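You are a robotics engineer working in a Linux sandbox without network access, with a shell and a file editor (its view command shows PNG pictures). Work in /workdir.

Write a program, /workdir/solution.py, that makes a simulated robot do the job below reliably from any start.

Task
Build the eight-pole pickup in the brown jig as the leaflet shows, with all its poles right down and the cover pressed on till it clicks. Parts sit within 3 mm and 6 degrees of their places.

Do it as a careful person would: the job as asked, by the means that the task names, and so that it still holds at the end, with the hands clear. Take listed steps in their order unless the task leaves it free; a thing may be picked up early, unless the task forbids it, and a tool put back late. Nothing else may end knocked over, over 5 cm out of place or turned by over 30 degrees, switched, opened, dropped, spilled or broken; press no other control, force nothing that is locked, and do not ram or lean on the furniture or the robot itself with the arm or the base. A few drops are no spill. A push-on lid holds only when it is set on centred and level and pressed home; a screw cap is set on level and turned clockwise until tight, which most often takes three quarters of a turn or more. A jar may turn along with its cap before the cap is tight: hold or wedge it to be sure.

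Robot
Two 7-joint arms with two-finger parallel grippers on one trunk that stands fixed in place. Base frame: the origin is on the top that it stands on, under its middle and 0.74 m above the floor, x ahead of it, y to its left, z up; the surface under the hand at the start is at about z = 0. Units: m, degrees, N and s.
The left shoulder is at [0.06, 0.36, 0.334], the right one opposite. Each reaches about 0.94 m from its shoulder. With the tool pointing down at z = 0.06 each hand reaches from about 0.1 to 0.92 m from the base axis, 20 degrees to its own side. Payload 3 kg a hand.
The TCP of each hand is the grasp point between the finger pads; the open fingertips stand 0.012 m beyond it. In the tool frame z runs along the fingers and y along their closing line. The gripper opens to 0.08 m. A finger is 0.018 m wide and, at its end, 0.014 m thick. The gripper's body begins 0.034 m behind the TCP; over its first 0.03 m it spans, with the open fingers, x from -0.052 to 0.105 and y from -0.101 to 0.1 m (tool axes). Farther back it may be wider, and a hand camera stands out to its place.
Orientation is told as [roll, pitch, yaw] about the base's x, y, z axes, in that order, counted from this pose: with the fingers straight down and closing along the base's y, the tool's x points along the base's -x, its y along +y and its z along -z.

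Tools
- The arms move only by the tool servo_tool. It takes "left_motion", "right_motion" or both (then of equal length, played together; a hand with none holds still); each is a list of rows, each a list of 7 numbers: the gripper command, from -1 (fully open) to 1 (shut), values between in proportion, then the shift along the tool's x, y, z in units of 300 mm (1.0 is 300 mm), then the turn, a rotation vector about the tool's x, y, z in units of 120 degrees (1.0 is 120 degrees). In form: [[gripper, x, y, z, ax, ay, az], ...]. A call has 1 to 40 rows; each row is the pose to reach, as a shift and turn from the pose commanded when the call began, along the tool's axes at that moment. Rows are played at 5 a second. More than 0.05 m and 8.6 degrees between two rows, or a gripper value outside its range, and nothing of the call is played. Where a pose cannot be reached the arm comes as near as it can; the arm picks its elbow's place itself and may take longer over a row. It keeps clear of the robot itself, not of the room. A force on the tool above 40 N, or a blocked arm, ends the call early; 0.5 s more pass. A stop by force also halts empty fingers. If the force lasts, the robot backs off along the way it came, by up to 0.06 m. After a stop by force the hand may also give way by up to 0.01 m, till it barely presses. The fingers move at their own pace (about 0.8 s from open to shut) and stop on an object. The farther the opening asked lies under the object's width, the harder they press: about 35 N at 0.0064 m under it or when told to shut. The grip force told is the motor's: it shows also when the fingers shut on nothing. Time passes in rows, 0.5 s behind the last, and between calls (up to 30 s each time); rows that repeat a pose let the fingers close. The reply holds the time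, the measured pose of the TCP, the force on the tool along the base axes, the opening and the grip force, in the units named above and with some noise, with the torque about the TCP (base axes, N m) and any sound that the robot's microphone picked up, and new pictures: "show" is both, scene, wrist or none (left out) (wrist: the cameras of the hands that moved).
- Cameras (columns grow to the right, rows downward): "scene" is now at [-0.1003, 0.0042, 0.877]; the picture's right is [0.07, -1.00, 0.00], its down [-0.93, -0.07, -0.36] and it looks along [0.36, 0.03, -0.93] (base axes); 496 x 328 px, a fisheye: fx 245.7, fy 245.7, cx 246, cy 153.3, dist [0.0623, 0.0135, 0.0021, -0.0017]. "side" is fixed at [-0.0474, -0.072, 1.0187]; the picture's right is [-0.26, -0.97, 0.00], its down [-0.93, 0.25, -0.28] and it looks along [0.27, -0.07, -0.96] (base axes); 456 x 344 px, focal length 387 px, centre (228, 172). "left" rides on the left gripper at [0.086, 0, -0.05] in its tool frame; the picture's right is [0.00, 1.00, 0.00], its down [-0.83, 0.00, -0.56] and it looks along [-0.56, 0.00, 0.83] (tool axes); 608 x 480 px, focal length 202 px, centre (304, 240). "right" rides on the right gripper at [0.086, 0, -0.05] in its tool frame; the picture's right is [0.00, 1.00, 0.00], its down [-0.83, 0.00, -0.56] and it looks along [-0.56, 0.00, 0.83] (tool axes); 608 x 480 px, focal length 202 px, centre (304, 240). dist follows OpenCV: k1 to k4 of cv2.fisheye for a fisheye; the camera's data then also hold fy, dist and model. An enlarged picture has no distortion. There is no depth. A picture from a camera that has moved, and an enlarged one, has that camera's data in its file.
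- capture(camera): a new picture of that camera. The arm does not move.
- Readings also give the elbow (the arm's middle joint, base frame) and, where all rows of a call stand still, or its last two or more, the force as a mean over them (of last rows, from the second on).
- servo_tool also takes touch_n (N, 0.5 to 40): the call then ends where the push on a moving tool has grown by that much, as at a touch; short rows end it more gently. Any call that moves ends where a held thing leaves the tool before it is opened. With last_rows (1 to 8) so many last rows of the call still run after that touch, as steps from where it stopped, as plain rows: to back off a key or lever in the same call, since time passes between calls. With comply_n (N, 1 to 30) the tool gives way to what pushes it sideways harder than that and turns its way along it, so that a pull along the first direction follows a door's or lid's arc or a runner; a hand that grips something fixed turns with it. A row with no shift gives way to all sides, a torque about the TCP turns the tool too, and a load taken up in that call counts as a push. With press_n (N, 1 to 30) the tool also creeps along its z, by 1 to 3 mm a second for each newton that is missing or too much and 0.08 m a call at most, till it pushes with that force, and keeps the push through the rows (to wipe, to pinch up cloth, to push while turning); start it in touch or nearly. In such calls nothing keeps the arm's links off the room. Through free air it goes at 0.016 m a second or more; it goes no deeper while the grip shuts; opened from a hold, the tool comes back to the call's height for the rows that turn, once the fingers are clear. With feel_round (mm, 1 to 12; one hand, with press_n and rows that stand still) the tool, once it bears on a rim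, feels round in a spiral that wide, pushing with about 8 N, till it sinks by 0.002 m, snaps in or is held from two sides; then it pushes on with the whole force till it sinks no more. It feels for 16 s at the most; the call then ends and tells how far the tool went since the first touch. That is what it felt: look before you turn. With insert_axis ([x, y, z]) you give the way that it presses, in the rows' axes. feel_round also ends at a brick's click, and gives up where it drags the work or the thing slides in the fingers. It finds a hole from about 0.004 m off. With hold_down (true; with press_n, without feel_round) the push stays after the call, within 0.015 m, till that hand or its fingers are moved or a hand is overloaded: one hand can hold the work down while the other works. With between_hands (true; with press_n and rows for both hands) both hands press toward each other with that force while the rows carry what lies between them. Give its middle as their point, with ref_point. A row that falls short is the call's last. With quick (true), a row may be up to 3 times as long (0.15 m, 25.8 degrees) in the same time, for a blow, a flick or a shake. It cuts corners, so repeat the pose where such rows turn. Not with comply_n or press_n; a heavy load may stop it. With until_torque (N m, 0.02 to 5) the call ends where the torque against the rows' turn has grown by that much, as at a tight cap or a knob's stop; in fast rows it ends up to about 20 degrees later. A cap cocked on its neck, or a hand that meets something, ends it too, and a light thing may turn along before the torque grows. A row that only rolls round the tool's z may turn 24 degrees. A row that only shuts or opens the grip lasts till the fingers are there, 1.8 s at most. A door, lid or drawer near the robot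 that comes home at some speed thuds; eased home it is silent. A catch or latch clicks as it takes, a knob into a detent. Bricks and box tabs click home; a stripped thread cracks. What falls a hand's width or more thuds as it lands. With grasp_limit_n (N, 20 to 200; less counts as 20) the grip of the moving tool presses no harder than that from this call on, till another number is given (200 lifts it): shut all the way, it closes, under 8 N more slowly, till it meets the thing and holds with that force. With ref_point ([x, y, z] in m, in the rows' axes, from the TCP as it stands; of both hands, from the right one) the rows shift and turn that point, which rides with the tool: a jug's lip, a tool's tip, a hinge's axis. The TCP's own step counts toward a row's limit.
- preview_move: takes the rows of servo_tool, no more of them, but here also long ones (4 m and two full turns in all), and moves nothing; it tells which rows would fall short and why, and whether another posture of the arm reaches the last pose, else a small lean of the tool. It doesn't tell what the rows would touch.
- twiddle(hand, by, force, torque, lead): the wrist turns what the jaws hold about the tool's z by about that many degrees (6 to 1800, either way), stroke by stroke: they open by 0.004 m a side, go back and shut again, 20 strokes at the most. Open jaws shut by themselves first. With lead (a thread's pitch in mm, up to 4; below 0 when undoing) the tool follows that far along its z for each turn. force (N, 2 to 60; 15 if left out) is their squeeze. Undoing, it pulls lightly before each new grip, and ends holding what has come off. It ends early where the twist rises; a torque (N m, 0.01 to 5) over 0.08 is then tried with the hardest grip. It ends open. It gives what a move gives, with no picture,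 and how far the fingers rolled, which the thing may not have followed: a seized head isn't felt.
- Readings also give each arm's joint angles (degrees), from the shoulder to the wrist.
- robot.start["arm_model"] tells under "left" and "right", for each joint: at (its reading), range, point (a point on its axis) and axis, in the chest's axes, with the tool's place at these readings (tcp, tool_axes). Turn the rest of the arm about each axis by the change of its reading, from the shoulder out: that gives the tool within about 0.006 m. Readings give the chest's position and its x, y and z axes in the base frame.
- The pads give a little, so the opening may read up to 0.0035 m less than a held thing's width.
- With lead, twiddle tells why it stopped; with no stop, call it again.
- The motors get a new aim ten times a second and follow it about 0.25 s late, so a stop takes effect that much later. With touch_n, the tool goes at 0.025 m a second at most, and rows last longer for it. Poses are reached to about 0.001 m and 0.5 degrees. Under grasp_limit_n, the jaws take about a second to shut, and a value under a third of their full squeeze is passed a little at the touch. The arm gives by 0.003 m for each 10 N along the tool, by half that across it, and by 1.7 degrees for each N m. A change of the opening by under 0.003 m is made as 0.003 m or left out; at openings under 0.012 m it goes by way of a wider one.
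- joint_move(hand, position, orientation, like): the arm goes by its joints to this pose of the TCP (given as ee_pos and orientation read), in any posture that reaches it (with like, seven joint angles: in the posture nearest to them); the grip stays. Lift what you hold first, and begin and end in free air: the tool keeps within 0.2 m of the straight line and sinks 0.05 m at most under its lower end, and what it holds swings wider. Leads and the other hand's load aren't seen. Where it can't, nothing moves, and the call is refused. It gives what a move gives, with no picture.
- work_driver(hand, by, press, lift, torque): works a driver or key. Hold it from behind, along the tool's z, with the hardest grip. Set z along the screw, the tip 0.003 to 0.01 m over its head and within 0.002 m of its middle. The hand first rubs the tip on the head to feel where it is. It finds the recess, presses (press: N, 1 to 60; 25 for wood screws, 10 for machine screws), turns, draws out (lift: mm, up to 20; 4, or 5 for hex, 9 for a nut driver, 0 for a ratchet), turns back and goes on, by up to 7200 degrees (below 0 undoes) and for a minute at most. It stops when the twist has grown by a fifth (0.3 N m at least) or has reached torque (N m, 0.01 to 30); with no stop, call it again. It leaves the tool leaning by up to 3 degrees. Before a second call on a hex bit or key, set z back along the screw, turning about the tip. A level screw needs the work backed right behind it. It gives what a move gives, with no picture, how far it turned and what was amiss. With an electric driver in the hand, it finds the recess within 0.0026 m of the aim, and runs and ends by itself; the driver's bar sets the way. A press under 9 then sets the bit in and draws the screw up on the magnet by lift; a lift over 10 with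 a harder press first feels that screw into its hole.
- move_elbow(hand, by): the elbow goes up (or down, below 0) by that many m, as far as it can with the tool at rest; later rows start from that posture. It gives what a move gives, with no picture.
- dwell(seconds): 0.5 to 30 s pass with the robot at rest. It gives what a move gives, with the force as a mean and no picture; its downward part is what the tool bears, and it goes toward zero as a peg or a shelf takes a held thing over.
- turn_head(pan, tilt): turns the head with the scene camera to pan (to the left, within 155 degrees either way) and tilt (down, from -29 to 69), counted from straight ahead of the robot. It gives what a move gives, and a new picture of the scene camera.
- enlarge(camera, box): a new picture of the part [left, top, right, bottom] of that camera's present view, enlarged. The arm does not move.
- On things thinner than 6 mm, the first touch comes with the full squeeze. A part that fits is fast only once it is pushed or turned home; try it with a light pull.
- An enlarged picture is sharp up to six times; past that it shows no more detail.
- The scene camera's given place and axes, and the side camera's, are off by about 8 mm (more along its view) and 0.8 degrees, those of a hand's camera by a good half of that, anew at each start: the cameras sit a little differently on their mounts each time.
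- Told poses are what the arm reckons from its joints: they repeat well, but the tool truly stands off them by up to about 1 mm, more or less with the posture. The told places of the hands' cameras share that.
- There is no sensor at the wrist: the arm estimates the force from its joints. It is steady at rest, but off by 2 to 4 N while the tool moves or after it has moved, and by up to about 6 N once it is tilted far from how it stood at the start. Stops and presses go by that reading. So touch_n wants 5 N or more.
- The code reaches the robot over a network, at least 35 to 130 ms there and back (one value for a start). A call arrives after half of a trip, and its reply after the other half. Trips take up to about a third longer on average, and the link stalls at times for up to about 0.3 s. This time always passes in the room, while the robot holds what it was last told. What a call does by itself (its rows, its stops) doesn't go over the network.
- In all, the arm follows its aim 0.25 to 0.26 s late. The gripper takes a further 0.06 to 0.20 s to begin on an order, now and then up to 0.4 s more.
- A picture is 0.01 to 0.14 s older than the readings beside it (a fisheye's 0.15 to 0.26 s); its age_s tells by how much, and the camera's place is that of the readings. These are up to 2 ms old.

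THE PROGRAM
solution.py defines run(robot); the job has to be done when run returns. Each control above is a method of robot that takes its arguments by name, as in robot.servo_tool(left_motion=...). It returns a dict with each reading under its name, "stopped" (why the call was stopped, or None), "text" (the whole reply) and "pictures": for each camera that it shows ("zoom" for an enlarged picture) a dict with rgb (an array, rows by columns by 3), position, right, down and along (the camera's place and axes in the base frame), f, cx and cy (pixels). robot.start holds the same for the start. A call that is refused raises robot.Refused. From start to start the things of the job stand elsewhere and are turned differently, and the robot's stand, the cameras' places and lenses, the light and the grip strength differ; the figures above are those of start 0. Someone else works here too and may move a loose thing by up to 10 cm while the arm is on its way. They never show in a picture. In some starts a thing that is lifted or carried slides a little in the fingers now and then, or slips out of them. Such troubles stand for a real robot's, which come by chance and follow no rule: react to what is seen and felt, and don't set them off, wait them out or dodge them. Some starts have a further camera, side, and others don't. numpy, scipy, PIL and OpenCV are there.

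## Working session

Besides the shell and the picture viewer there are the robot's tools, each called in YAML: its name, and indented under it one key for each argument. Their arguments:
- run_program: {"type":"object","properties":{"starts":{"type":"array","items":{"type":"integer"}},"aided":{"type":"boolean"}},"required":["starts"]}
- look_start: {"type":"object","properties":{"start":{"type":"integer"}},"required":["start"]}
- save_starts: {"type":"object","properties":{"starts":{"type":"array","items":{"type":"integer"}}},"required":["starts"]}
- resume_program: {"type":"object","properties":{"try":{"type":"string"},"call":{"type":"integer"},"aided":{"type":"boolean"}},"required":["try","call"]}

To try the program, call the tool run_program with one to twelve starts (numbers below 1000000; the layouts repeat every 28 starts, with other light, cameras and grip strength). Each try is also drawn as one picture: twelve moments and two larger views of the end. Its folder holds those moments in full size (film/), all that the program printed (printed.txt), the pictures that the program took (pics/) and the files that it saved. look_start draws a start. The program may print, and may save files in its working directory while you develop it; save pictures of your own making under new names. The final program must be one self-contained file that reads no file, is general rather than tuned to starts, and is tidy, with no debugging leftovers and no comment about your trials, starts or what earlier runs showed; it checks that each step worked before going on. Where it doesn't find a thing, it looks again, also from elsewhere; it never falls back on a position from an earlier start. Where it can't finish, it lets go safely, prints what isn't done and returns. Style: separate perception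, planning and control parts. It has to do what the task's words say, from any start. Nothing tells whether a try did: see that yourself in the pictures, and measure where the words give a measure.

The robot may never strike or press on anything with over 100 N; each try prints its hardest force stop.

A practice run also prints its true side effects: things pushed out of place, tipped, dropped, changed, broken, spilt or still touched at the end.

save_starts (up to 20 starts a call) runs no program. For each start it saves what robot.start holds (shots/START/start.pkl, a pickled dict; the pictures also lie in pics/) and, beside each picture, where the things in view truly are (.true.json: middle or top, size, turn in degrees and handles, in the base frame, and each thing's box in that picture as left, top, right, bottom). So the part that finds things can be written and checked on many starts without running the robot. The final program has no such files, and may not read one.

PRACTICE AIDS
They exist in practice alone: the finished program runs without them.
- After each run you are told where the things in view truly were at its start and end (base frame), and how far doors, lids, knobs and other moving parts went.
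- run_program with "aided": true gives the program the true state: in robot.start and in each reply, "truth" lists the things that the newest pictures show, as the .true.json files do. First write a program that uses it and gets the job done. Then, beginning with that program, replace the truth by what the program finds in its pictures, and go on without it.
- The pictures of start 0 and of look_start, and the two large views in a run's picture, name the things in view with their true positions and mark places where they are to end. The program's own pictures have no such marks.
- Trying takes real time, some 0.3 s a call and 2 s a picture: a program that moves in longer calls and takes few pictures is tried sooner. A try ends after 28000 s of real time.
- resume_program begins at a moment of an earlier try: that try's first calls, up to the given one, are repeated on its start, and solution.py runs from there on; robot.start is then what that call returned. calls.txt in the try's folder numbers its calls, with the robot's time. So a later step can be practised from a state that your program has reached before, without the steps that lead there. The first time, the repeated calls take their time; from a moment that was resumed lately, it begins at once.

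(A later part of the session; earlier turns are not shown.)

```bash
cd /workdir && cat src/50_kinematics.py src/60_planning.py
```

```text
# =============================================================================
# Planning: the arms' reach
# =============================================================================

def spin(axis, angles):
    """Rotation matrices about one axis, for an array of angles in radians."""
    cross = np.cross(np.eye(3), axis)
    angles = np.asarray(angles)[..., None, None]
    return np.eye(3) + np.sin(angles) * cross + (1 - np.cos(angles)) * cross @ cross


def turned(rotations, vectors):
    return (rotations @ np.asarray(vectors)[..., None])[..., 0]


def angle_about(axis, start, end):
    return np.arctan2(np.cross(start, end) @ axis, (start * end).sum(axis=-1) - (start @ axis) * (end @ axis))


def two_turns(outer, inner, start, end, branch):
    """Angles about two square axes, the inner one first, that take start to end; NaN if none do."""
    along_outer, along_inner = end @ outer, start @ inner
    rest = (start * start).sum(axis=-1) - along_outer ** 2 - along_inner ** 2
    across = branch * np.sqrt(np.where(rest >= 0, rest, np.nan))
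    middle = along_outer[..., None] * outer + along_inner[..., None] * inner + across[..., None] * np.cross(outer, inner)
    return angle_about(outer, middle, end), angle_about(inner, start, middle)


class Linkage:
    """Kinematics of one arm, from the model that the robot tells."""

    def __init__(self, start, hand):
        model = start["arm_model"][hand]
        chest = frame(np.array(start["chest axes"]).T, 1000 * np.array(start["chest position"]))
        self.rest, self.limits = np.array(model["at"]), np.array(model["range"])
        self.points = transform(chest, 1000 * np.array(model["point"]))
        self.axes = unit(np.array(model["axis"]) @ chest[:3, :3].T)
        tool = Rotation.from_matrix(np.array(model["tool_axes"]).T).as_matrix()
        self.tool = chest @ frame(tool, 1000 * np.array(model["tcp"]))
        self.shoulder = self.points[1]

    def postures(self, tool):
        """All postures that put the tool there, with the last joint in steps of four degrees."""
        shoulder, elbow, wrist, flange = self.points[[1, 3, 5, 6]]
        last = np.radians(np.arange(*self.limits[6], 4.0) - self.rest[6])
        last, wrist_branch, shoulder_branch = (grid.ravel() for grid in np.meshgrid(last, (-1, 1), (-1, 1)))
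        move = tool @ inverse(self.tool)
        rotation = move[:3, :3] @ spin(self.axes[6], -last)
        reach = transform(move, flange) + turned(rotation, wrist - flange) - shoulder
        upper, fore = shoulder - elbow, wrist - elbow
        cosine = (upper @ upper + fore @ fore - (reach ** 2).sum(axis=1)) / (
            2 * np.linalg.norm(upper) * np.linalg.norm(fore))
        opened = angle_about(self.axes[3], fore, upper)
        bend = opened - np.sign(opened) * np.arccos(np.where(np.abs(cosine) <= 1, cosine, np.nan))
        back = elbow + turned(spin(self.axes[3], -bend), upper) - wrist
        roll, pitch = two_turns(self.axes[4], self.axes[5], turned(rotation.transpose(0, 2, 1), -reach), back,
                                wrist_branch)
        ball = rotation @ spin(self.axes[5], -pitch) @ spin(self.axes[4], -roll) @ spin(self.axes[3], -bend)
        pan, lift = two_turns(self.axes[0], self.axes[1], np.tile(self.axes[2], (len(last), 1)), ball @ self.axes[2],
                              shoulder_branch)
        twisted = spin(self.axes[1], -lift) @ spin(self.axes[0], -pan) @ ball @ self.axes[1]
        twist = angle_about(self.axes[2], self.axes[1], twisted)
        joints = self.rest + np.degrees(np.stack([pan, lift, twist, bend, roll, pitch, last], axis=1))
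        middle = self.limits.mean(axis=1)
        joints = (joints - middle + 180) % 360 - 180 + middle
        return joints[self.slack(joints) > 0]

    def slack(self, joints):
        """Degrees left to the nearest joint limit."""
        return np.minimum(joints - self.limits[:, 0], self.limits[:, 1] - joints).min(axis=-1)

    def skeleton(self, joints):
        """The joints' places and the tool's pose, for an array of postures."""
        joints = np.atleast_2d(joints)
        rotation, shift = np.tile(np.eye(3), (len(joints), 1, 1)), np.zeros((len(joints), 3))
        places = []
        for point, axis, angles in zip(self.points, self.axes, np.radians(joints - self.rest).T):
            places.append(rotation @ point + shift)
            rotation = rotation @ spin(axis, angles)
            shift = places[-1] - rotation @ point
        moves = np.tile(np.eye(4), (len(joints), 1, 1))
        moves[:, :3, :3], moves[:, :3, 3] = rotation, shift
        return np.stack(places, axis=1), moves @ self.tool


COLUMNS = (((60, 360, 0), (60, 360, 333), 0), ((60, -360, 0), (60, -360, 333), 0), ((0, 0, 0), (-130, 0, 850), 25))
RIGHT_HOUSING = np.array([(71, -434, 333), (49, -286, 333)], float)
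HAND_POINTS = np.vstack([*(BODY_SOLIDS[0].corners * (1, share, 1) for share in (1, 0.5, 0)),
                         BODY_SOLIDS[1].corners, BODY_SOLIDS[2].corners, [(0, 0, -130), (0, 0, -207), (0, 0, -250)]])
HAND_BERTH = np.r_[np.full(len(HAND_POINTS) - 11, 99.0), np.full(8, 104.0), np.full(3, 120.0)]
FOREARM_BERTH, HOUSING_BERTH = 183.0, 110.0
HEADROOM = 52.0
DOUBTFUL, HOPELESS = 25.0, -12.0


class Reach:
    """Which postures of one arm keep clear of the robot itself and of the leaflets."""

    def __init__(self, linkage, bench):
        self.linkage, self.bench = linkage, bench
        self.refused, self._known = [], {}

    def clearance(self, joints):
        """Millimetres to spare in each of these postures, and the height of its elbow."""
        places, tools = self.linkage.skeleton(joints)
        hand = HAND_POINTS @ tools[:, :3, :3].transpose(0, 2, 1) + tools[:, None, :3, 3]
        elbow, wrist = places[:, 3], places[:, 5]
        forearm = wrist[:, None] + np.array([0, 0.15, 0.3, 0.6, 1.0])[:, None] * (elbow - wrist)[:, None]
        spare = [forearm[..., 2] - 125, elbow[:, 2:] - 200]
        for foot, top, slimmer in COLUMNS:
            axis = np.array(foot, float), np.array(top, float)
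            spare.append(distance_to_segment(hand, *axis) - HAND_BERTH + slimmer)
            spare.append(distance_to_segment(forearm, *axis) - FOREARM_BERTH + 2 * slimmer)
        if self.linkage.shoulder[1] > 0:
            spare.append(distance_to_segment(hand[:, -2:], *RIGHT_HOUSING) - HOUSING_BERTH)
        spare += [leaflet.hull.distance(forearm) - 100 for leaflet in self.bench.leaflets]
        return np.hstack(spare).min(axis=1), elbow[:, 2]

    def options(self, tool):
        """The clear postures that reach this pose, and how awkward each is."""
        joints = self.linkage.postures(tool)
        joints = joints[(self.linkage.slack(joints) > 4) & (joints[:, 3] > 37)]
        if not len(joints):
            return joints, np.zeros(0)
        spare, elbow = self.clearance(joints)
        shortages = np.stack([20 - self.linkage.slack(joints), 55 - joints[:, 3], 20 - spare, (420 - elbow) / 8])
        strain = ((shortages.clip(0) / 12) ** 2).sum(axis=0) + ((joints[:, [2, 4]] / 70) ** 2).sum(axis=1)
        return joints[spare > HOPELESS], (strain + 0.4 * (3 - spare).clip(0))[spare > HOPELESS]

    def near(self, tool, joints):
        """The clear posture for this pose that is the best to go to from the given one, or None."""
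        options, strain = self.options(tool)
        return options[np.argmin(np.linalg.norm(options - joints, axis=1) / 15 + strain)] if len(options) else None

    def plain_turn(self, tool, joints):
        """The change of yaw on the way from this posture to the pose; None if the arm has to be rearranged."""
        goal = self.near(tool, joints)
        if goal is None or np.abs(goal - joints)[[2, 4]].max() > 60 or min(goal[5], joints[5]) < 8:
            return None
        poses = self.linkage.skeleton(np.linspace(joints, goal, 20))[1]
        return wrapped(np.diff([station_of(pose)[3] for pose in poses])).sum()

    def best(self, tool):
        """The least strain and its posture for working at this pose and just above it."""
        key = tuple(station_of(tool).round())
        if key not in self._known:
            self._known[key] = np.inf, None
            low, low_strain = self.options(tool)
            high, high_strain = self.options(raised(tool, HEADROOM)) if len(low) else (low, low_strain)
            if len(high):
                change = np.linalg.norm(low[:, None] - high, axis=2)
                strain = np.maximum(low_strain[:, None], high_strain) + ((change - 15).clip(0) / 10) ** 2
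                if strain.min() < 18:
                    self._known[key] = strain.min(), low[strain.min(axis=1).argmin()]
        strain, posture = self._known[key]
        for other, spare in self.refused if posture is not None else ():
            if np.all(np.array(gap_between(tool, other)) < (25, 12)) and self.spare(posture) < spare + 3:
                return np.inf, None
        return strain, posture

    def spare(self, posture):
        return min(self.clearance(posture)[0][0], DOUBTFUL)

    def refuse(self, tool, posture):
        """Rules out this pose and those near it that leave the arm no more room."""
        self.refused.append((tool, self.spare(posture)))


# ----------------------------------------------------------------------------- room for the hand

FOOT_OUTLINE = [(x, side * y) for side in (-1, 1) for x, y in ((73, 12), (62, 38), (10, 90), (-15, 98), (-150, 98))]
ARM_FEET = [Solid.prism(FOOT_OUTLINE, 0, 140).placed(motion(60, y)) for y in (-360, 360)]
CRUISING_HEIGHT = 40.0
FINGER_MARGIN, BODY_MARGIN = 1.0, 3.0


def way_up(tool):
    """The way out of a grasp: as near to straight up as the faces of the jaws allow."""
    return unit(UP - tool[2, 1] * tool[:3, 1])


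class Room:
    """The solids that a hand has to keep clear of."""

    def __init__(self, bench, without=()):
        self.solids = [TRUNK, *ARM_FEET, *bench.guitar, *bench.jig.solids,
                       *(LEAFLET.hull.placed(leaflet.pose @ motion(-5)) for leaflet in bench.leaflets),
                       *(thing.hull for thing in bench.fixtures)]
        for thing in bench.built + bench.loose:
            if thing not in without:
                self.solids += thing.solids if thing.shape is BASEPLATE else [thing.hull]
        self.lows = np.array([solid.low for solid in self.solids])
        self.highs = np.array([solid.high for solid in self.solids])
        self._admitted = {}

    def gap(self, solid, enough):
        """The distance to the nearest solid, if it is less than enough."""
        near = np.flatnonzero((np.maximum(self.lows - solid.high, solid.low - self.highs) < enough).all(axis=1))
        return min([enough, *(solid.separation(self.solids[k]) for k in near)])

    def spare(self, tool, opening, load=(), rise=0.0, enough=0.0):
        """Millimetres to spare beyond the margins, for a hand that may rise so far from here."""
        fingers, spare = finger_solids(round(opening, 1)), enough
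        for solid, margin in [*((solid, FINGER_MARGIN) for solid in [*fingers, *load]),
                              *((solid, BODY_MARGIN) for solid in BODY_SOLIDS)]:
            solid = solid.placed(tool).swept(rise * way_up(tool)) if rise else solid.placed(tool)
            spare = min(self.gap(solid, spare + margin), solid.low[2]) - margin
            if spare < min(enough, 0):
                break
        return spare

    def admits(self, tool, opening, rise=25.0):
        key = (tool.tobytes(), opening, rise)
        if key not in self._admitted:
            self._admitted[key] = self.spare(tool, opening, rise=rise) >= 0
        return self._admitted[key]


def lowest_point(tool, load=()):
    return min(solid.placed(tool).low[2] for solid in [*finger_solids(20.0), *BODY_SOLIDS[:3], *load])


def passing_height(bench, *others):
    """The height at which a hand and its load pass over the parts, loose or built."""
    return max([CRUISING_HEIGHT, *(thing.hull.high[2] + 9 for thing in [*bench.built, *bench.loose, *others])])


def hovering(tool, floor, load=()):
    """The lowest pose on the way up from this one at which the hand and its load are over that floor."""
    way = way_up(tool)
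    return shifted(tool, way / way[2] * max(0.0, floor - lowest_point(tool, load)))


# ----------------------------------------------------------------------------- routes

def between(start, end, stride=20.0, turn=10.0):
    """Poses from one station to another, the last included."""
    count = int(max(np.linalg.norm(end[:3] - start[:3]) / stride, np.abs(end[3:] - start[3:]).max() / turn)) + 1
    return [tool_pose(*(start + (end - start) * (k + 1) / count)) for k in range(count)]


def is_free(room, poses, opening, load):
    """Whether the hand keeps its distance along the way, or at least as much as it has at the ends."""
    ends = (poses[0], poses[-1])
    wanted = min(room.spare(pose, opening, load, enough=6.0) for pose in ends) - 0.5
    floor = min(CRUISING_HEIGHT, *(lowest_point(pose, load) for pose in ends)) - 3
    return all(lowest_point(pose, load) > floor and room.spare(pose, opening, load, enough=6.0) >= wanted
               for pose in poses[1:-1])


def servo_routes(room, start, goal, turn, opening, load):
    """Paths of the tool that are free, the plainest first; turn is a hint of the change of yaw."""
    first, last = station_of(start), station_of(goal)
    last[3] = first[3] + turn + wrapped(last[3] - first[3] - turn)
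    middle = (first + last) / 2
    for extra, via in itertools.product((0, 18, 45, 120), (None, (320, middle[1]), (370, middle[1]), (250, -150))):
        height = min(first[2], last[2]) + extra
        stations = [np.r_[end[:2], max(end[2], height), end[3:]] for end in (first, last)]
        if via is not None:
            stations[1:1] = [np.r_[via, end[2:]] for end in stations]
        stations = [first, *stations, last]
        legs = [leg for leg in zip(stations, stations[1:]) if np.abs(leg[1] - leg[0]).max() > 0.5]
        if is_free(room, [start, *(pose for leg in legs for pose in between(*leg)), goal], opening, load):
            paths = [between(*leg, 150, 40) for leg in legs]
            yield [pose for path in paths for pose in [*path, path[-1]]][:-2] + [goal]


def joint_routes(room, reach, start, goal, opening, load):
    """Series of postures from one to another that are free, the shortest first."""
    def tool_at(joints):
        return reach.linkage.skeleton(joints)[1]

    def above(joints):
        tool = tool_at(joints)[0]
        outward = unit((tool[:3, 3] - reach.linkage.shoulder) * (1, 1, 0))
        lifted = (reach.near(shifted(tool, shift), joints) for shift in (90 * UP, 90 * UP + 70 * outward, 260 * UP))
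        return [None, *(posture for posture in lifted if posture is not None)]

    hubs = [None]
    for place in ((300, 0.6 * reach.linkage.shoulder[1], 400), (330, 1.3 * reach.linkage.shoulder[1], 400)):
        hub = reach.best(tool_pose(*place))[1]
        if hub is not None:
            hubs.append(np.r_[hub[:6], (start[6] + goal[6]) / 2])
< truncated lines 286-381 >
...head + aside, 0, 0.8 + above, 0, pitch)

    if to_stand:
        return [(cost, hold(8, 180 * (pitch < 0), pitch)) for cost, pitch in ((0, 47), (0.5, 50), (1, 43), (3, -26))]
    pitches = (0, 15, -15, 30, -27)
    across = [((pitch / 18) ** 2 + abs(along) / 8, hold(along, 0, pitch)) for pitch in pitches for along in (0, 6, -6, 10, -10)]
    endwise = [(1.5 + (pitch / 18) ** 2 + abs(aside) / 8, hold(0, 90, pitch, aside))
               for pitch in pitches for aside in ((0, 6.5, -6.5) if abs(pitch) < 20 else (0,))]
    askew = [(4 + (pitch / 18) ** 2 + abs(aside) / 2, hold(0, skew, pitch, aside - tip_to_tool(pitch)[0]))
             for pitch in (0, 10, -10) for skew in (18, -18, 36, -36, 54, -54, 72, -72) for aside in (0, 3, -3)]
    holds = across + endwise + askew
    return holds + [(cost + 2, inverse(LYING_POLE) @ raised(LYING_POLE @ hold, 1.6)) for cost, hold in holds]


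def holds_on_leaning_pole(lean):
    """Holds from above, across the upper half."""
    places = itertools.product((19, 14), (7, 4), (0, 5, -5), (0, 180), (0, 15, -15, 30, -27)) if lean < 78 else ()
    return [(8 / depth + abs(aside) / 5 + (pitch / 18) ** 2,
             motion(z=height, ry=-lean) @ tool_pose(aside, 0, 0, turn, pitch) @ motion(z=depth - FINGERTIP))
            for height, depth, aside, turn, pitch in places]


def likenesses(shape, pose):
    """The poses in which a part is the same as in this one."""
    if Thing(shape, pose).lies:
        return [motion(*transform(pose, (0, 0, 12)), rz=np.degrees(np.arctan2(y, x))) @ motion(ry=np.degrees(np.arccos(z)))
                @ motion(z=-12) for x, y, z in (pose[:3, 2], -pose[:3, 2])]
    return [pose @ motion(rz=turn) for turn in range(0, 360, 15 if shape is POLE else 180)]


def nearest_likeness(shape, pose, other):
    return min(likenesses(shape, pose), key=lambda likeness: gap_between(likeness, other)[1])


def levelled(tool, foot):
    """The tool turned towards upright about a part's foot, as far as the part still rights itself when let go."""
    yaw, pitch = station_of(tool)[3:5]
    pitch += np.clip(np.clip(pitch, -31, 45) - pitch, -13, 13)
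    turned_tool = tool_pose(*foot, yaw, pitch) @ inverse(frame(tool[:3, :3], foot)) @ tool
    return hovering(raised(turned_tool, gap_between(tool, turned_tool)[1] / 12), 1.1)


def lowest_release(room, shape, tool):
    """The least lift over this pose at which the fingers have room to open, and their opening."""
    lifts, openings = np.arange(0, HANDLING[shape].drop + 1.1, 0.5), shape.size[1] + np.array([7.0, 4.5])
    for spare, lift, opening in itertools.product((0.0, -0.8 * FINGER_MARGIN), lifts, openings):
        if room.spare(raised(tool, lift), opening, rise=25.0, enough=spare) >= spare:
            return lift, opening
    return None, None


class Planner:
    """Chooses the next move towards getting a part into its seat."""

    def __init__(self, bench, arms):
        self.bench, self.arms = bench, arms
        self.reach = {hand: Reach(arm.linkage, bench) for hand, arm in arms.items()}
        self.hand, self.tried = "left", []

    def forget_refusals(self):
        for reach in self.reach.values():
            reach.refused.clear()

    def stance(self, hand, tool, room, openings):
        """The stance with the first of these openings that there is room for, or None."""
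        for rank, opening in enumerate(openings):
            if room.admits(tool, opening):
                strain, posture = self.reach[hand].best(tool)
                return None if posture is None else Stance(tool, opening, strain + rank, posture)
        return None

    def releases(self, hand, shape, hold, goal, room, seated):
        """The part's poses and the stances that let it go at the goal, or as high over a seat as it may be."""
        for pose in likenesses(shape, goal):
            tool = raised(pose @ hold, HANDLING[shape].drop) if seated else levelled(pose @ hold, pose[:3, 3])
            stance = self.stance(hand, tool, room, width_in(shape, hold) + np.array([7.0, 4.5]))
            if stance:
                yield pose, stance

    def ways_to_take(self, thing, goal, room, limit):
        """Effort, hand, hold and stances of each way that costs less than the limit; the plainest first."""
        choices = [(cost + 2.5 * (hand != self.hand), hand, hold) for cost, hold in holds_on(thing, goal) for hand in HANDS]
        poses = likenesses(thing.shape, thing.pose)
        for effort, hand, hold in sorted(choices, key=lambda choice: choice[0]):
            if effort >= limit():
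                return
            openings = width_in(thing.shape, hold) + np.array([11.0, 7.0, 4.5])
            stances = [self.stance(hand, pose @ hold, room, openings) for pose in poses]
            stances = [stance for stance in stances if stance and effort + stance.cost < limit()]
            if stances:
                yield effort, hand, hold, stances

    def can_take(self, thing, goal, room, limit):
        return any(self.ways_to_take(thing, goal, room, lambda: limit))

    def transfer(self, thing, goal, room, limit, seat=None):
        """The best way to carry a part to the goal at less than this cost, or None."""
        best = None
        for effort, hand, hold, starts in self.ways_to_take(thing, goal, room, lambda: best.cost if best else limit):
            for (pose, end), start in itertools.product(self.releases(hand, thing.shape, hold, goal, room, bool(seat)), starts):
                way = np.linalg.norm(start.posture - end.posture) + np.linalg.norm(start.posture - self.arms[hand].joints) / 2
                cost = effort + start.cost + end.cost + way / 300 + self.reluctance(start.tool)
                if cost < (best.cost if best else limit):
                    best = Move(hand, thing, hold, start, end, pose, cost, seat)
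        return best

    def reluctance(self, tool):
        """A cost on what has been tried before."""
        return 1.5 * sum(np.all(np.array(gap_between(tool, other)) < (5, 8)) for other in self.tried)

    def is_handy(self, shape, pose, room):
        """Whether a part that lies so can be taken plainly, with room to spare."""
        tip, opening = HANDLING[shape].tips[0], shape.size[1] + 13
        tools = (pose @ motion(rz=turn) @ tool_pose(offset, 0, tip + tip_to_tool(pitch)[1], 0, pitch)
                 for pitch in (0, 20) for offset in (0, 16, -16) for turn in (0, 180))
        return any(room.admits(tool, opening) and min(self.reach[hand].best(tool)[0] for hand in HANDS) < 5
                   for tool in tools)

    def free_spots(self, thing, origin, room, shunned=()):
        """Poses on the open bench for this part, the roomy ones near the origin first."""
        (_, low), (_, high) = self.bench.area(200)
        spots = [motion(x, y, rz=yaw) for x in range(120, 420, 20) for y in np.arange(low, high, 20)
                 for yaw in ((0,) if thing.shape is POLE else (0, 45, 90, 135))]
        spine = np.linspace(-0.5, 0.5, 5)[:, None] * (thing.shape.size[0] - thing.shape.size[1], 0, 0) + 3 * UP
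        points = np.array([transform(spot, spine) for spot in spots])
        gaps = [solid.distance(points).min(axis=1) for solid in [*room.solids, *shunned]]
        space = np.min(gaps, axis=0) - thing.shape.size[1] / 2
        costs = np.linalg.norm(points[:, 2] - origin, axis=1) / 8 - np.minimum(space, 35)
        return [spots[k] for k in np.argsort(costs) if space[k] > 15]

    def relay(self, thing, seat):
        """A move to a spot from which the part can go into its seat."""
        room, moves = Room(self.bench, [thing]), []
        if not self.can_take(thing, seat.pose, room, 18):
            return None
        for spot in self.free_spots(thing, (thing.place + seat.pose[:3, 3]) / 2, room)[:120:2]:
            onward = self.transfer(Thing(thing.shape, spot), seat.pose, room, 8, seat)
            move = onward and self.transfer(thing, spot, room, min([30, *(move.cost for move in moves)]) - onward.cost)
            if move:
                move.cost += onward.cost
                moves.append(move)
            if len(moves) > 2:
                break
        return moves[-1] if moves else None

    def set_aside(self, thing, shunned=()):
        """A move that sets a part on its foot on the open bench; a lying pole may first have to be laid elsewhere."""
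        room = Room(self.bench, [thing])
        spots = self.free_spots(thing, thing.place, room, shunned)
        handy = (spot for spot in spots[:120:2] if thing.shape is POLE or self.is_handy(thing.shape, spot, room))
        move = self.first_transfer(thing, handy, room)
        if move or not thing.lies:
            return move
        beds = ((spot @ motion(rz=yaw) @ LYING_POLE, spot) for spot in spots[:120:2] for yaw in range(0, 180, 30))
        return self.first_transfer(thing, (bed for bed, spot in beds if self.transfer(Thing(POLE, bed), spot, room, 9)), room)

    def first_transfer(self, thing, goals, room):
        """The best way to one of the first goals that the part can be carried to."""
        moves = []
        for goal in goals:
            if not self.can_take(thing, goal, room, 16):
                break
            move = self.transfer(thing, goal, room, moves[-1].cost if moves else 22)
            moves += [move] if move else moves[-1:]
            if len(moves) > 5:
                break
        return moves[-1] if moves else None

    def places_for(self, move, grip):
        """Moves that end with a held part on the open bench."""
        shape, hold = grip.thing.shape, inverse(grip.pose)
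        room, thing = Room(self.bench), Thing(shape, self.arms[move.hand].pose @ inverse(hold))
        for spot in self.free_spots(thing, thing.place, room)[:120:2]:
            goal = spot @ LYING_POLE if Thing(shape, move.goal).lies else spot
            for pose, end in self.releases(move.hand, shape, hold, goal, room, False):
                if end.cost < 8:
                    yield Move(move.hand, move.thing, hold, move.start, end, pose, end.cost)
                    break

    def presses(self, thing, room):
        """Cost, hand, hold and stance of each way to put the fingertips on a part's back; the best first."""
        (height, opening), found = HANDLING[thing.shape].back, []
        for hand, side, skew, pitch, aside in itertools.product(
                HANDS, (90, -90), (0, 20, -20), (0, -12, 15, -22, 30, -28, 42), (0, 4, -4)):
            along, above = tip_to_tool(pitch)
            hold = motion(rz=side + skew) @ tool_pose(along + aside, 0, height + above, 0, pitch)
            stance = None if skew and aside else self.stance(hand, thing.pose @ hold, room, [opening])
            if stance:
                effort = 2.5 * (hand != self.hand) + (pitch / 15) ** 2 + abs(aside) / 3 + abs(skew) / 8
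                found.append((effort + stance.cost + self.reluctance(stance.tool), hand, hold, stance))
        return sorted(found, key=lambda press: press[0])

    def drag(self, thing, room):
        """A move that draws a part along the bench by its back, to where it can be taken."""
        starts = self.presses(thing, room)[:24] if thing.shape is not POLE and not thing.has_fallen else []
        for poses in self.slides(thing, room) if starts else ():
            for cost, hand, hold, start in starts:
                end = self.stance(hand, poses[-1] @ hold, room, [start.opening])
                if end and all(room.admits(pose @ hold, start.opening, 0) for pose in poses[:-1]):
                    return Move(hand, thing, hold, start, end, poses[-1], cost + end.cost, drags=True)
        return None

    def slides(self, thing, room):
        """Free ways along the bench after most of which the part is handy; the shortest first."""
        steps = [(far * np.cos(way), far * np.sin(way), turn) for far in (14, 24, 36, 50, 66, 84)
                 for way in np.radians(range(0, 360, 30)) for turn in (0, 25, -25, 50, -50, 75, -75)]
        snug = room.gap(thing.hull, 3.0) - 0.5
        for x, y, turn in sorted(steps, key=lambda step: np.hypot(*step[:2]) + 0.5 * abs(step[2])):
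            poses = [shifted(thing.pose @ motion(rz=share * turn), (share * x, share * y, 0))
                     for share in (0.12, 0.25, 0.4, 0.55, 0.75, 1.0)]
            if (all(room.gap(thing.shape.hull.placed(pose), 3.0) >= snug for pose in poses[::-1])
                    and all(self.is_handy(thing.shape, pose, room) for pose in poses[-2:])):
                yield poses

    def unblock(self, thing):
        """A move of a loose neighbour that keeps this part from being taken or dragged."""
        zone = Solid.prism(ring(120, *thing.place[:2]), 0, 60)
        others = [other for other in self.bench.loose if other is not thing and other.hull.separation(zone) < 0]
        others = sorted(others, key=lambda other: other.hull.separation(thing.hull))[:4]
        for group in [*([other] for other in others), others[:2], others] if others else ():
            room = Room(self.bench, [thing, *group])
            if self.can_take(thing, thing.pose, room, 12) or self.drag(thing, room):
                for other in group:
                    move = self.set_aside(other, [zone]) or self.drag(other, Room(self.bench, [other]))
                    if move:
                        return move
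        return None

    def direct(self, things, seats, limit):
        best = None
        for seat in seats:
            for thing in things:
                room = Room(self.bench, [thing])
                best = self.transfer(thing, seat.pose, room, best.cost - 0.7 if best else limit, seat) or best
            if best:
                break
        return best

    def next_move(self, shape):
        """What has fallen onto something is cleared away first; then the part goes in, directly or not."""
        here = self.arms[self.hand].pose[:3, 3]
        loose = sorted(self.bench.loose, key=lambda thing: np.linalg.norm(thing.place - here))
        heaped = sorted((thing for thing in loose if thing.has_fallen and thing.hull.high[2] > 11.5),
                        key=lambda thing: -thing.place[2])
        wanted = [thing for thing in loose if thing.shape is shape]
        seats = [seat for seat in self.bench.open_seats(shape) if not any(map(seat.holds, wanted))]
        ready = [thing for thing in wanted if seats and not thing.has_fallen]

        def moves():
            yield from map(self.set_aside, heaped)
            yield self.direct(ready, seats[:1], 3)
            yield self.direct(ready, seats[:2], 9)
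            for thing in ready:
                yield self.relay(thing, seats[0])
                yield self.drag(thing, Room(self.bench, [thing]))
            yield self.direct(ready, seats, 25)
            yield from (self.set_aside(thing) for thing in wanted if thing.has_fallen and thing not in heaped)
            yield from map(self.unblock, wanted)

        return next(filter(None, moves()), None)
```

```bash
cd /workdir && sed -n 196,305p src/60_planning.py
```

```text
    hubs = [None]
    for place in ((300, 0.6 * reach.linkage.shoulder[1], 400), (330, 1.3 * reach.linkage.shoulder[1], 400)):
        hub = reach.best(tool_pose(*place))[1]
        if hub is not None:
            hubs.append(np.r_[hub[:6], (start[6] + goal[6]) / 2])
    routes = [np.array([posture for posture in (start, *stops, goal) if posture is not None])
              for stops in itertools.product(above(start), hubs, above(goal))]
    for route in sorted(routes, key=lambda route: np.linalg.norm(np.diff(route, axis=0), axis=1).sum()):
        legs = [np.linspace(a, b, int(np.abs(b - a).max() / 5) + 2) for a, b in zip(route, route[1:])]
        spare = reach.clearance(np.vstack(legs))[0]
        if spare.min() > min(spare[0], 0) - 8 and is_free(room, tool_at(np.vstack(legs)), opening, load):
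            yield [posture for leg in legs for posture in leg[:0:-12][::-1]]


# ----------------------------------------------------------------------------- moves

@dataclass(frozen=True)
class Handling:
    """How a kind of part is taken, dragged and set in."""
    flank: float     # height of the sides that it is held by
    tips: tuple      # heights of the fingertips over its foot
    offsets: tuple   # places of the grip along it
    back: tuple      # height of the face that the fingertips drag it by, and their opening
    mouth: float     # height over its seat at which it begins to enter
    entry: float     # how far it has to have entered before it is let go

    @property
    def drop(self):
        """The greatest height over its seat at which it may be let go."""
        return self.mouth - self.entry


HANDLING = {
    BASEPLATE: Handling(8.0, (1.5, 3.8), (0, 5, -5, 15, -15, 25, -25, 34, -34), (2.2, 2.0), 2.85, 2.5),
    MAGNET: Handling(6.0, (3.3,), (0, 8, -8, 16, -16, 23, -23), (6.0, 22.0), 4.7, 1.4),
    COIL: Handling(12.0, (7.0,), (0, 10, -10, 20, -20, 28, -28), (12.0, 36.0), 10.0, 3.5),
    POLE: Handling(24.0, (15.0, 18.5), (0,), (24.0, 0.0), 17.8, 6.0),
    COVER: Handling(16.0, (4.0, 9.0), (0, 10, -10, 20, -20, 32, -32), (16.0, 40.0), 19.5, 19.0),
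}


@dataclass
class Stance:
    """A pose of the tool that is free and in reach."""
    tool: np.ndarray
    opening: float
    cost: float
    posture: np.ndarray


@dataclass
class Move:
    """A part is carried, or dragged, from where the hand meets it to where the hand leaves it."""
    hand: str
    thing: Thing
    hold: np.ndarray
    start: Stance
    end: Stance
    goal: np.ndarray
    cost: float
    seat: Seat = None
    drags: bool = False


def tip_to_tool(pitch):
    """Where the TCP is from the fingers' lowest corner, along and above the bench."""
    sine, cosine = np.sin(np.radians(abs(pitch))), np.cos(np.radians(pitch))
    return np.sign(pitch) * (FINGERTIP * sine - 9 * cosine), FINGERTIP * cosine + 9 * sine


def width_in(shape, hold):
    """How wide a part is between jaws that are placed so."""
    return np.abs(hold[:3, 1]) @ np.r_[shape.size[:2], HANDLING[shape].flank]


def holds_on(thing, goal):
    """Poses of the tool in the frame of a part that is to go to the goal, each with a cost."""
    if thing.lies:
        return holds_on_lying_pole(not Thing(POLE, goal).lies) + holds_on_leaning_pole(tilt_of(thing.pose))
    handling = HANDLING[thing.shape]
    grounds = [(0.3 * rank, motion(z=tip)) for rank, tip in enumerate(handling.tips)]
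    if thing.has_fallen and thing.shape is not POLE:
        grounds += slanted_grounds(thing.shape.size[1], handling.flank)
    return [(cost + ((pitch - 4) / 18) ** 2 + (offset / 18) ** 2,
             ground @ tool_pose(offset, 0, tip_to_tool(pitch)[1], 0, pitch))
            for pitch in (0, 10, -10, 20, -20, 30, -27, 40, -33) for offset in handling.offsets for cost, ground in grounds]


def slanted_grounds(width, flank):
    """Planes for the fingertips that are rolled against a flat part and reach just past its upper edges."""
    for roll, overlap in itertools.product((0, 6, -6, 12, -12, 20, -20), (6, 3, 1.8)):
        rolled = motion(z=flank / 2, rx=roll)
        edge = transform(inverse(rolled), [(0, side * width / 2, flank) for side in (-1, 1)])[:, 2].min()
        yield abs(roll) / 8 + (4 / overlap) ** 2, rolled @ motion(z=edge - overlap)


def holds_on_lying_pole(to_stand):
    """Steep holds near one end let a pole be stood up; any hold that spans it will do to lay it elsewhere."""
    def hold(along, skew, pitch, aside=0.0):
        ahead, above = tip_to_tool(pitch)
        return inverse(LYING_POLE) @ motion(along, rz=skew) @ tool_pose(ahead + aside, 0, 0.8 + above, 0, pitch)

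    if to_stand:
        return [(cost, hold(8, 180 * (pitch < 0), pitch)) for cost, pitch in ((0, 47), (0.5, 50), (1, 43), (3, -26))]
    pitches = (0, 15, -15, 30, -27)
    across = [((pitch / 18) ** 2 + abs(along) / 8, hold(along, 0, pitch)) for pitch in pitches for along in (0, 6, -6, 10, -10)]
    endwise = [(1.5 + (pitch / 18) ** 2 + abs(aside) / 8, hold(0, 90, pitch, aside))
               for pitch in pitches for aside in ((0, 6.5, -6.5) if abs(pitch) < 20 else (0,))]
    askew = [(4 + (pitch / 18) ** 2 + abs(aside) / 2, hold(0, skew, pitch, aside - tip_to_tool(pitch)[0]))
             for pitch in (0, 10, -10) for skew in (18, -18, 36, -36, 54, -54, 72, -72) for aside in (0, 3, -3)]
```

```bash
cd /workdir && cat src/70_control.py src/75_pilot.py
```

```text
# =============================================================================
# Control
# =============================================================================

GIVE_ACROSS = 0.15  # mm for each N


class Arm:
    """One arm with its gripper and its camera."""

    def __init__(self, robot, hand):
        self.robot, self.hand = robot, hand
        self.linkage = Linkage(robot.start, hand)
        self.reply = robot.start
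        self.aim, self.landings = self.pose, 10
        self.asked_opening = WIDE_OPEN
        self.mount, self.calibrated = CAMERA_MOUNT, False
        self.heard_click = False

    # ------------------------------------------------------------------------- readings

    def reading(self, name):
        return np.array(self.reply[f"{self.hand}_{name}"], float)

    @property
    def pose(self):
        rotation = Rotation.from_euler("xyz", self.reading("orientation"), degrees=True).as_matrix()
        return frame(rotation @ POINTING_DOWN, 1000 * self.reading("ee_pos"))

    @property
    def opening(self):
        return 1000 * float(self.reading("grip_width"))

    @property
    def joints(self):
        return self.reading("joint angles")

    @property
    def force(self):
        return self.reading("contact_force")

    # ------------------------------------------------------------------------- moving

    def rows(self, poses):
        grip = float(np.clip(1 - 2 * self.asked_opening / WIDE_OPEN, -1, 1))
        return [[grip, *map(float, motion_of(inverse(self.aim) @ pose) / np.repeat((300, 120), 3))] for pose in poses]

    def steps(self, path, stride, turn=7.5):
        poses = []
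        for start, end in zip([self.aim, *path], path):
            distance, angle = gap_between(start, end)
            count = int(max(distance / stride, angle / turn)) + 1
            poses += [blend(start, end, (k + 1) / count) for k in range(count)]
        return poses

    def shortfall(self, path):
        """What the robot says stands in the way of this path, or None."""
        reply = self.robot.preview_move(**{f"{self.hand}_motion": self.rows(self.steps(path, 150, 40))})
        return reply.get(f"{self.hand} hand would fall short")

    def follow(self, path, stride=40.0, opening=None, rest=1, **options):
        """Plays the path and tells whether the tool got to its end."""
        if opening is not None:
            self.asked_opening = opening
        poses = self.steps(path, stride)
        poses += poses[-1:] * rest
        for first in range(0, len(poses), 40):
            batch = poses[first:first + 40]
            distance, angle = gap_between(self.aim, batch[-1])
            self.reply = self.robot.servo_tool(**{f"{self.hand}_motion": self.rows(batch)}, **options)
            self.aim = batch[-1]
            self.heard_click |= "snap" in str(self.reply.get("heard"))
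            pressed = "press_n" in options
            missed = np.any(np.array(gap_between(self.aim, self.pose)) > (6, 4)) and not pressed
            if self.reply["stopped"] or missed or pressed:
                self.aim, self.landings = self.pose, 0
            elif distance + angle > 2 and self.force[2] < 5:
                self.landings += 1
                self.aim = blend(self.aim, self.pose, max(1 / self.landings, 0.1))
            if self.reply["stopped"] or missed:
                return False
        return True

    def set_opening(self, opening, **options):
        return self.follow([self.aim], opening=opening, **options)

    def align(self, goal, tolerance, radius=0.0):
        """Comes down onto the goal until points so far from the tool are about that near to their places."""
        for attempt in range(8):
            self.follow([raised(goal, 4), goal], stride=8)
            error = np.linalg.norm(self.pose[:2, 3] - goal[:2, 3])
            twist = radius * np.radians(motion_of(self.pose @ inverse(goal))[5])
            if np.hypot(error, twist) < tolerance * (1 + attempt / 10):
                return

    def lower(self, goal, touch=6.0, stride=4.0):
        """Goes down to the goal or to a touch that a second try confirms; gives the height that is left."""
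        for _ in range(4):
            before = self.pose[2, 3]
            if self.follow([goal], stride, touch_n=touch) or self.pose[2, 3] - goal[2, 3] < 3 or before - self.pose[2, 3] < 1.5:
                break
        return self.pose[2, 3] - goal[2, 3]

    def press(self, force, path=(), **options):
        """Presses straight down, standing still or along a path."""
        self.follow(path or [self.aim], stride=3, rest=2 if path else 8, press_n=force,
                    insert_axis=(-self.aim[2, :3]).tolist(), **options)

    def press_straight(self, force):
        """Presses down, and makes up for the way in which the arm gives sideways under the load."""
        self.press(force, [shifted(self.aim, GIVE_ACROSS * self.force * (1, 1, 0))] * 6)

    def raise_elbow(self):
        self.reply = self.robot.move_elbow(hand=self.hand, by=0.3)
        self.aim, self.landings = self.pose, 0

    def jump(self, like, goal=None):
        """Goes by the joints to this posture, or to the goal in the posture nearest to it."""
        goal = self.linkage.skeleton(like)[1][0] if goal is None else goal
        orientation = Rotation.from_matrix(goal[:3, :3] @ POINTING_DOWN).as_euler("xyz", degrees=True)
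        try:
            self.reply = self.robot.joint_move(hand=self.hand, position=(goal[:3, 3] / 1000).tolist(),
                                               orientation=orientation.tolist(), like=list(map(float, like)))
        except self.robot.Refused:
            self.reply = {**self.reply, "stopped": None}
            return False
        arrived = not self.reply["stopped"] and gap_between(goal, self.pose)[0] < 3
        self.aim, self.landings = (goal, 10) if arrived else (self.pose, 0)
        return arrived

    # ------------------------------------------------------------------------- looking

    def camera(self):
        """The view that the camera has now, without a picture."""
        picture = {"rgb": np.zeros((480, 608, 3), np.uint8), "f": 202.0, "cx": 304.0, "cy": 240.0}
        return self.view_of(picture)

    def view_of(self, picture):
        screens = [*(solid.placed(self.pose) for solid in hand_solids(self.opening)[:5]), *ROBOT_COLUMNS]
        return View(picture, self.pose @ self.mount, screens, round(self.opening, 1))

    def enlarged(self, middle, zoom):
        half = np.array([304.0, 240.0]) / zoom
        middle = np.clip(middle, half, (608, 480) - half)
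        box = np.r_[middle - half, middle + half].clip(0, (608, 480, 608, 480))
        return self.view_of(self.robot.enlarge(camera=self.hand, box=box.tolist())["pictures"]["zoom"])

    def overview(self):
        return self.view_of(self.robot.capture(camera=self.hand)["pictures"][self.hand])

    def mosaic(self, points, most_tiles):
        """Enlarged pictures that cover these points, joined into one view."""
        pixels, tile = self.camera().project(np.asarray(points, float)), np.array([152, 120])
        low, high = pixels.min(axis=0).clip(0), pixels.max(axis=0).clip(None, (608, 480))
        counts = np.ceil((high - low) / tile - 0.1).astype(int).clip(1, most_tiles)
        corner = np.clip((low + high - counts * tile) // 2, 0, (608, 480) - counts * tile)
        tiles = [[self.enlarged(corner + tile * (column + 0.5, row + 0.5), 4.0) for column in range(counts[0])]
                 for row in range(counts[1])]
        view = tiles[0][0]
        view.rgb = joined([[tile.rgb for tile in row] for row in tiles])
        return view

    def look_at(self, points):
        """The closest view that holds all these points."""
        pixels = (self.camera().project(np.asarray(points, float)) + 0.5).clip(0, (608, 480))
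        low, high = pixels.min(axis=0), pixels.max(axis=0)
        zoom = np.clip(np.min((608, 480) / np.maximum(high - low, 1.0)), 1.0, 6.0)
        return self.enlarged((low + high) / 2, zoom)

    def calibrate(self):
        """Finds how the camera sits on the hand, from the fingers at two openings."""
        self.mount, views = CAMERA_MOUNT, []
        for opening in (24.0, WIDE_OPEN):
            self.set_opening(opening, rest=4)
            bounds = Solid.box((-18, 18), (-opening / 2 - 32, opening / 2 + 32), (-34, 18)).corners
            view = self.look_at(transform(self.pose, bounds))
            view.pose, view.screens = CAMERA_MOUNT, []
            views.append(view)
        fit = Fit(np.eye(4))
        for span in (16, 4, 2):
            fit = locate(Fingers(), fit.pose, views, (span, span, span, 0, 0, 0), (5, 5, 5, 0.6, 0.6, 0.6))
        self.mount = inverse(fit.pose) @ CAMERA_MOUNT
        self.calibrated = fit.support > 0.65
        return self.calibrated


class Setback(Exception):
    """A step has not worked, and the job has to be planned anew."""


class Lost(Setback):
    """A thing is not where it was thought to be, and has to be looked for."""


HIGH_UP = 330.0
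READY = {"left": tool_pose(280, -100, HIGH_UP), "right": tool_pose(350, -500, HIGH_UP, 0, 15)}
PARKED = {"left": (-12, -29, 0, 134, 0, 74, -12), "right": (7, -44, -56, 121, -35, 88, 7)}


class Pilot:
    """Takes the hands from place to place; one works while the other is parked."""

    def __init__(self, arms, reach, bench):
        self.arms, self.reach, self.bench = arms, reach, bench
        self.working = None

    def engage(self, hand):
        """The arm of this hand, with the other one out of its way."""
        if hand != self.working:
            self.working = None
            for arm in self.arms.values():
                self.rise(arm)
            if not (self.park(self.arms[HANDS[hand == "left"]]) and self.hop(self.arms[hand], READY[hand])):
                raise Setback("the arms do not get out of each other's way")
            self.working = hand
        return self.arms[hand]

    def park(self, arm):
        """Puts an arm aside, with the housing of its shoulder turned away from the work."""
        posture = np.array(PARKED[arm.hand], float)
        return arm.jump(posture) or self.hop(arm, READY[arm.hand]) and arm.jump(posture)

    def hop(self, arm, goal):
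        """Goes from one pose above everything on the bench to another; False if that is out of reach."""
        posture = self.reach[arm.hand].best(goal)[1]
        return posture is not None and (arm.jump(posture, goal) or arm.follow([goal]))

    def rise(self, arm):
        """Gets the hand above everything on the bench."""
        if arm.pose[2, 3] < HIGH_UP - 5 and not (self.bench.jig and self.find_way(arm, READY[arm.hand], arm.joints)):
            arm.follow([raised(arm.aim, HIGH_UP + 30 - arm.aim[2, 3])], rest=0)

    def lift(self, arm, load=(), over=()):
        """Goes up to where the hand passes over the work; after a hard press the first try falls short."""
        goal = hovering(arm.aim, passing_height(self.bench, *over), load)
        return arm.follow([goal], stride=12) or not arm.reply["stopped"] and arm.follow([goal], stride=12)

    def can_reach(self, arm, tool, posture):
        """Asks the robot about a pose that leaves the arm little room."""
        reach = self.reach[arm.hand]
        if reach.spare(posture) < DOUBTFUL and any(
                "no clear posture" in (arm.shortfall([raised(tool, height)]) or "") for height in (0, HEADROOM)):
            reach.refuse(tool, posture)
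            return False
        return True

    def travel(self, arm, tool, posture, load=(), over=()):
        """Goes to hover over this pose, in a posture from which the hand can go down to it and up again."""
        goal = hovering(tool, passing_height(self.bench, *over), load)
        if not self.find_way(arm, goal, posture, [tool, raised(tool, HEADROOM)], load):
            self.reach[arm.hand].refuse(tool, posture)
            raise Setback(f"the {arm.hand} arm finds no way to {tool[:3, 3].round()}")

    def find_way(self, arm, goal, posture, onward=(), load=()):
        """Goes straight if the arm can, and else rearranges it on the way."""
        room, reach = Room(self.bench), self.reach[arm.hand]
        opening = arm.opening if load else max(arm.opening, arm.asked_opening)
        turn, posture = reach.plain_turn(goal, arm.joints), reach.near(goal, posture)
        if turn is not None and self.go_straight(arm, room, goal, turn, onward, opening, load):
            if abs(arm.joints[4] - posture[4]) > 45:
                arm.raise_elbow()
            return True
        for skipped in range(3 if posture is not None else 0):
            routes = joint_routes(room, reach, arm.joints, posture, opening, load)
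            route = next(itertools.islice(routes, 2 * skipped, None), None)
            if route is None or all(arm.jump(joints) for joints in route):
                break
            self.check_unhindered(arm)
        return self.go_straight(arm, room, goal, 0, onward, opening, load)

    def go_straight(self, arm, room, goal, turn, onward, opening, load):
        for path in itertools.islice(servo_routes(room, arm.aim, goal, turn, opening, load), 2):
            if not arm.shortfall([*path, *onward]):
                arrived = arm.follow(path)
                self.check_unhindered(arm)
                return arrived
        return False

    @staticmethod
    def check_unhindered(arm):
        if arm.reply["stopped"]:
            raise Lost(f"the {arm.hand} arm was stopped on its way, or its load has slipped")
```

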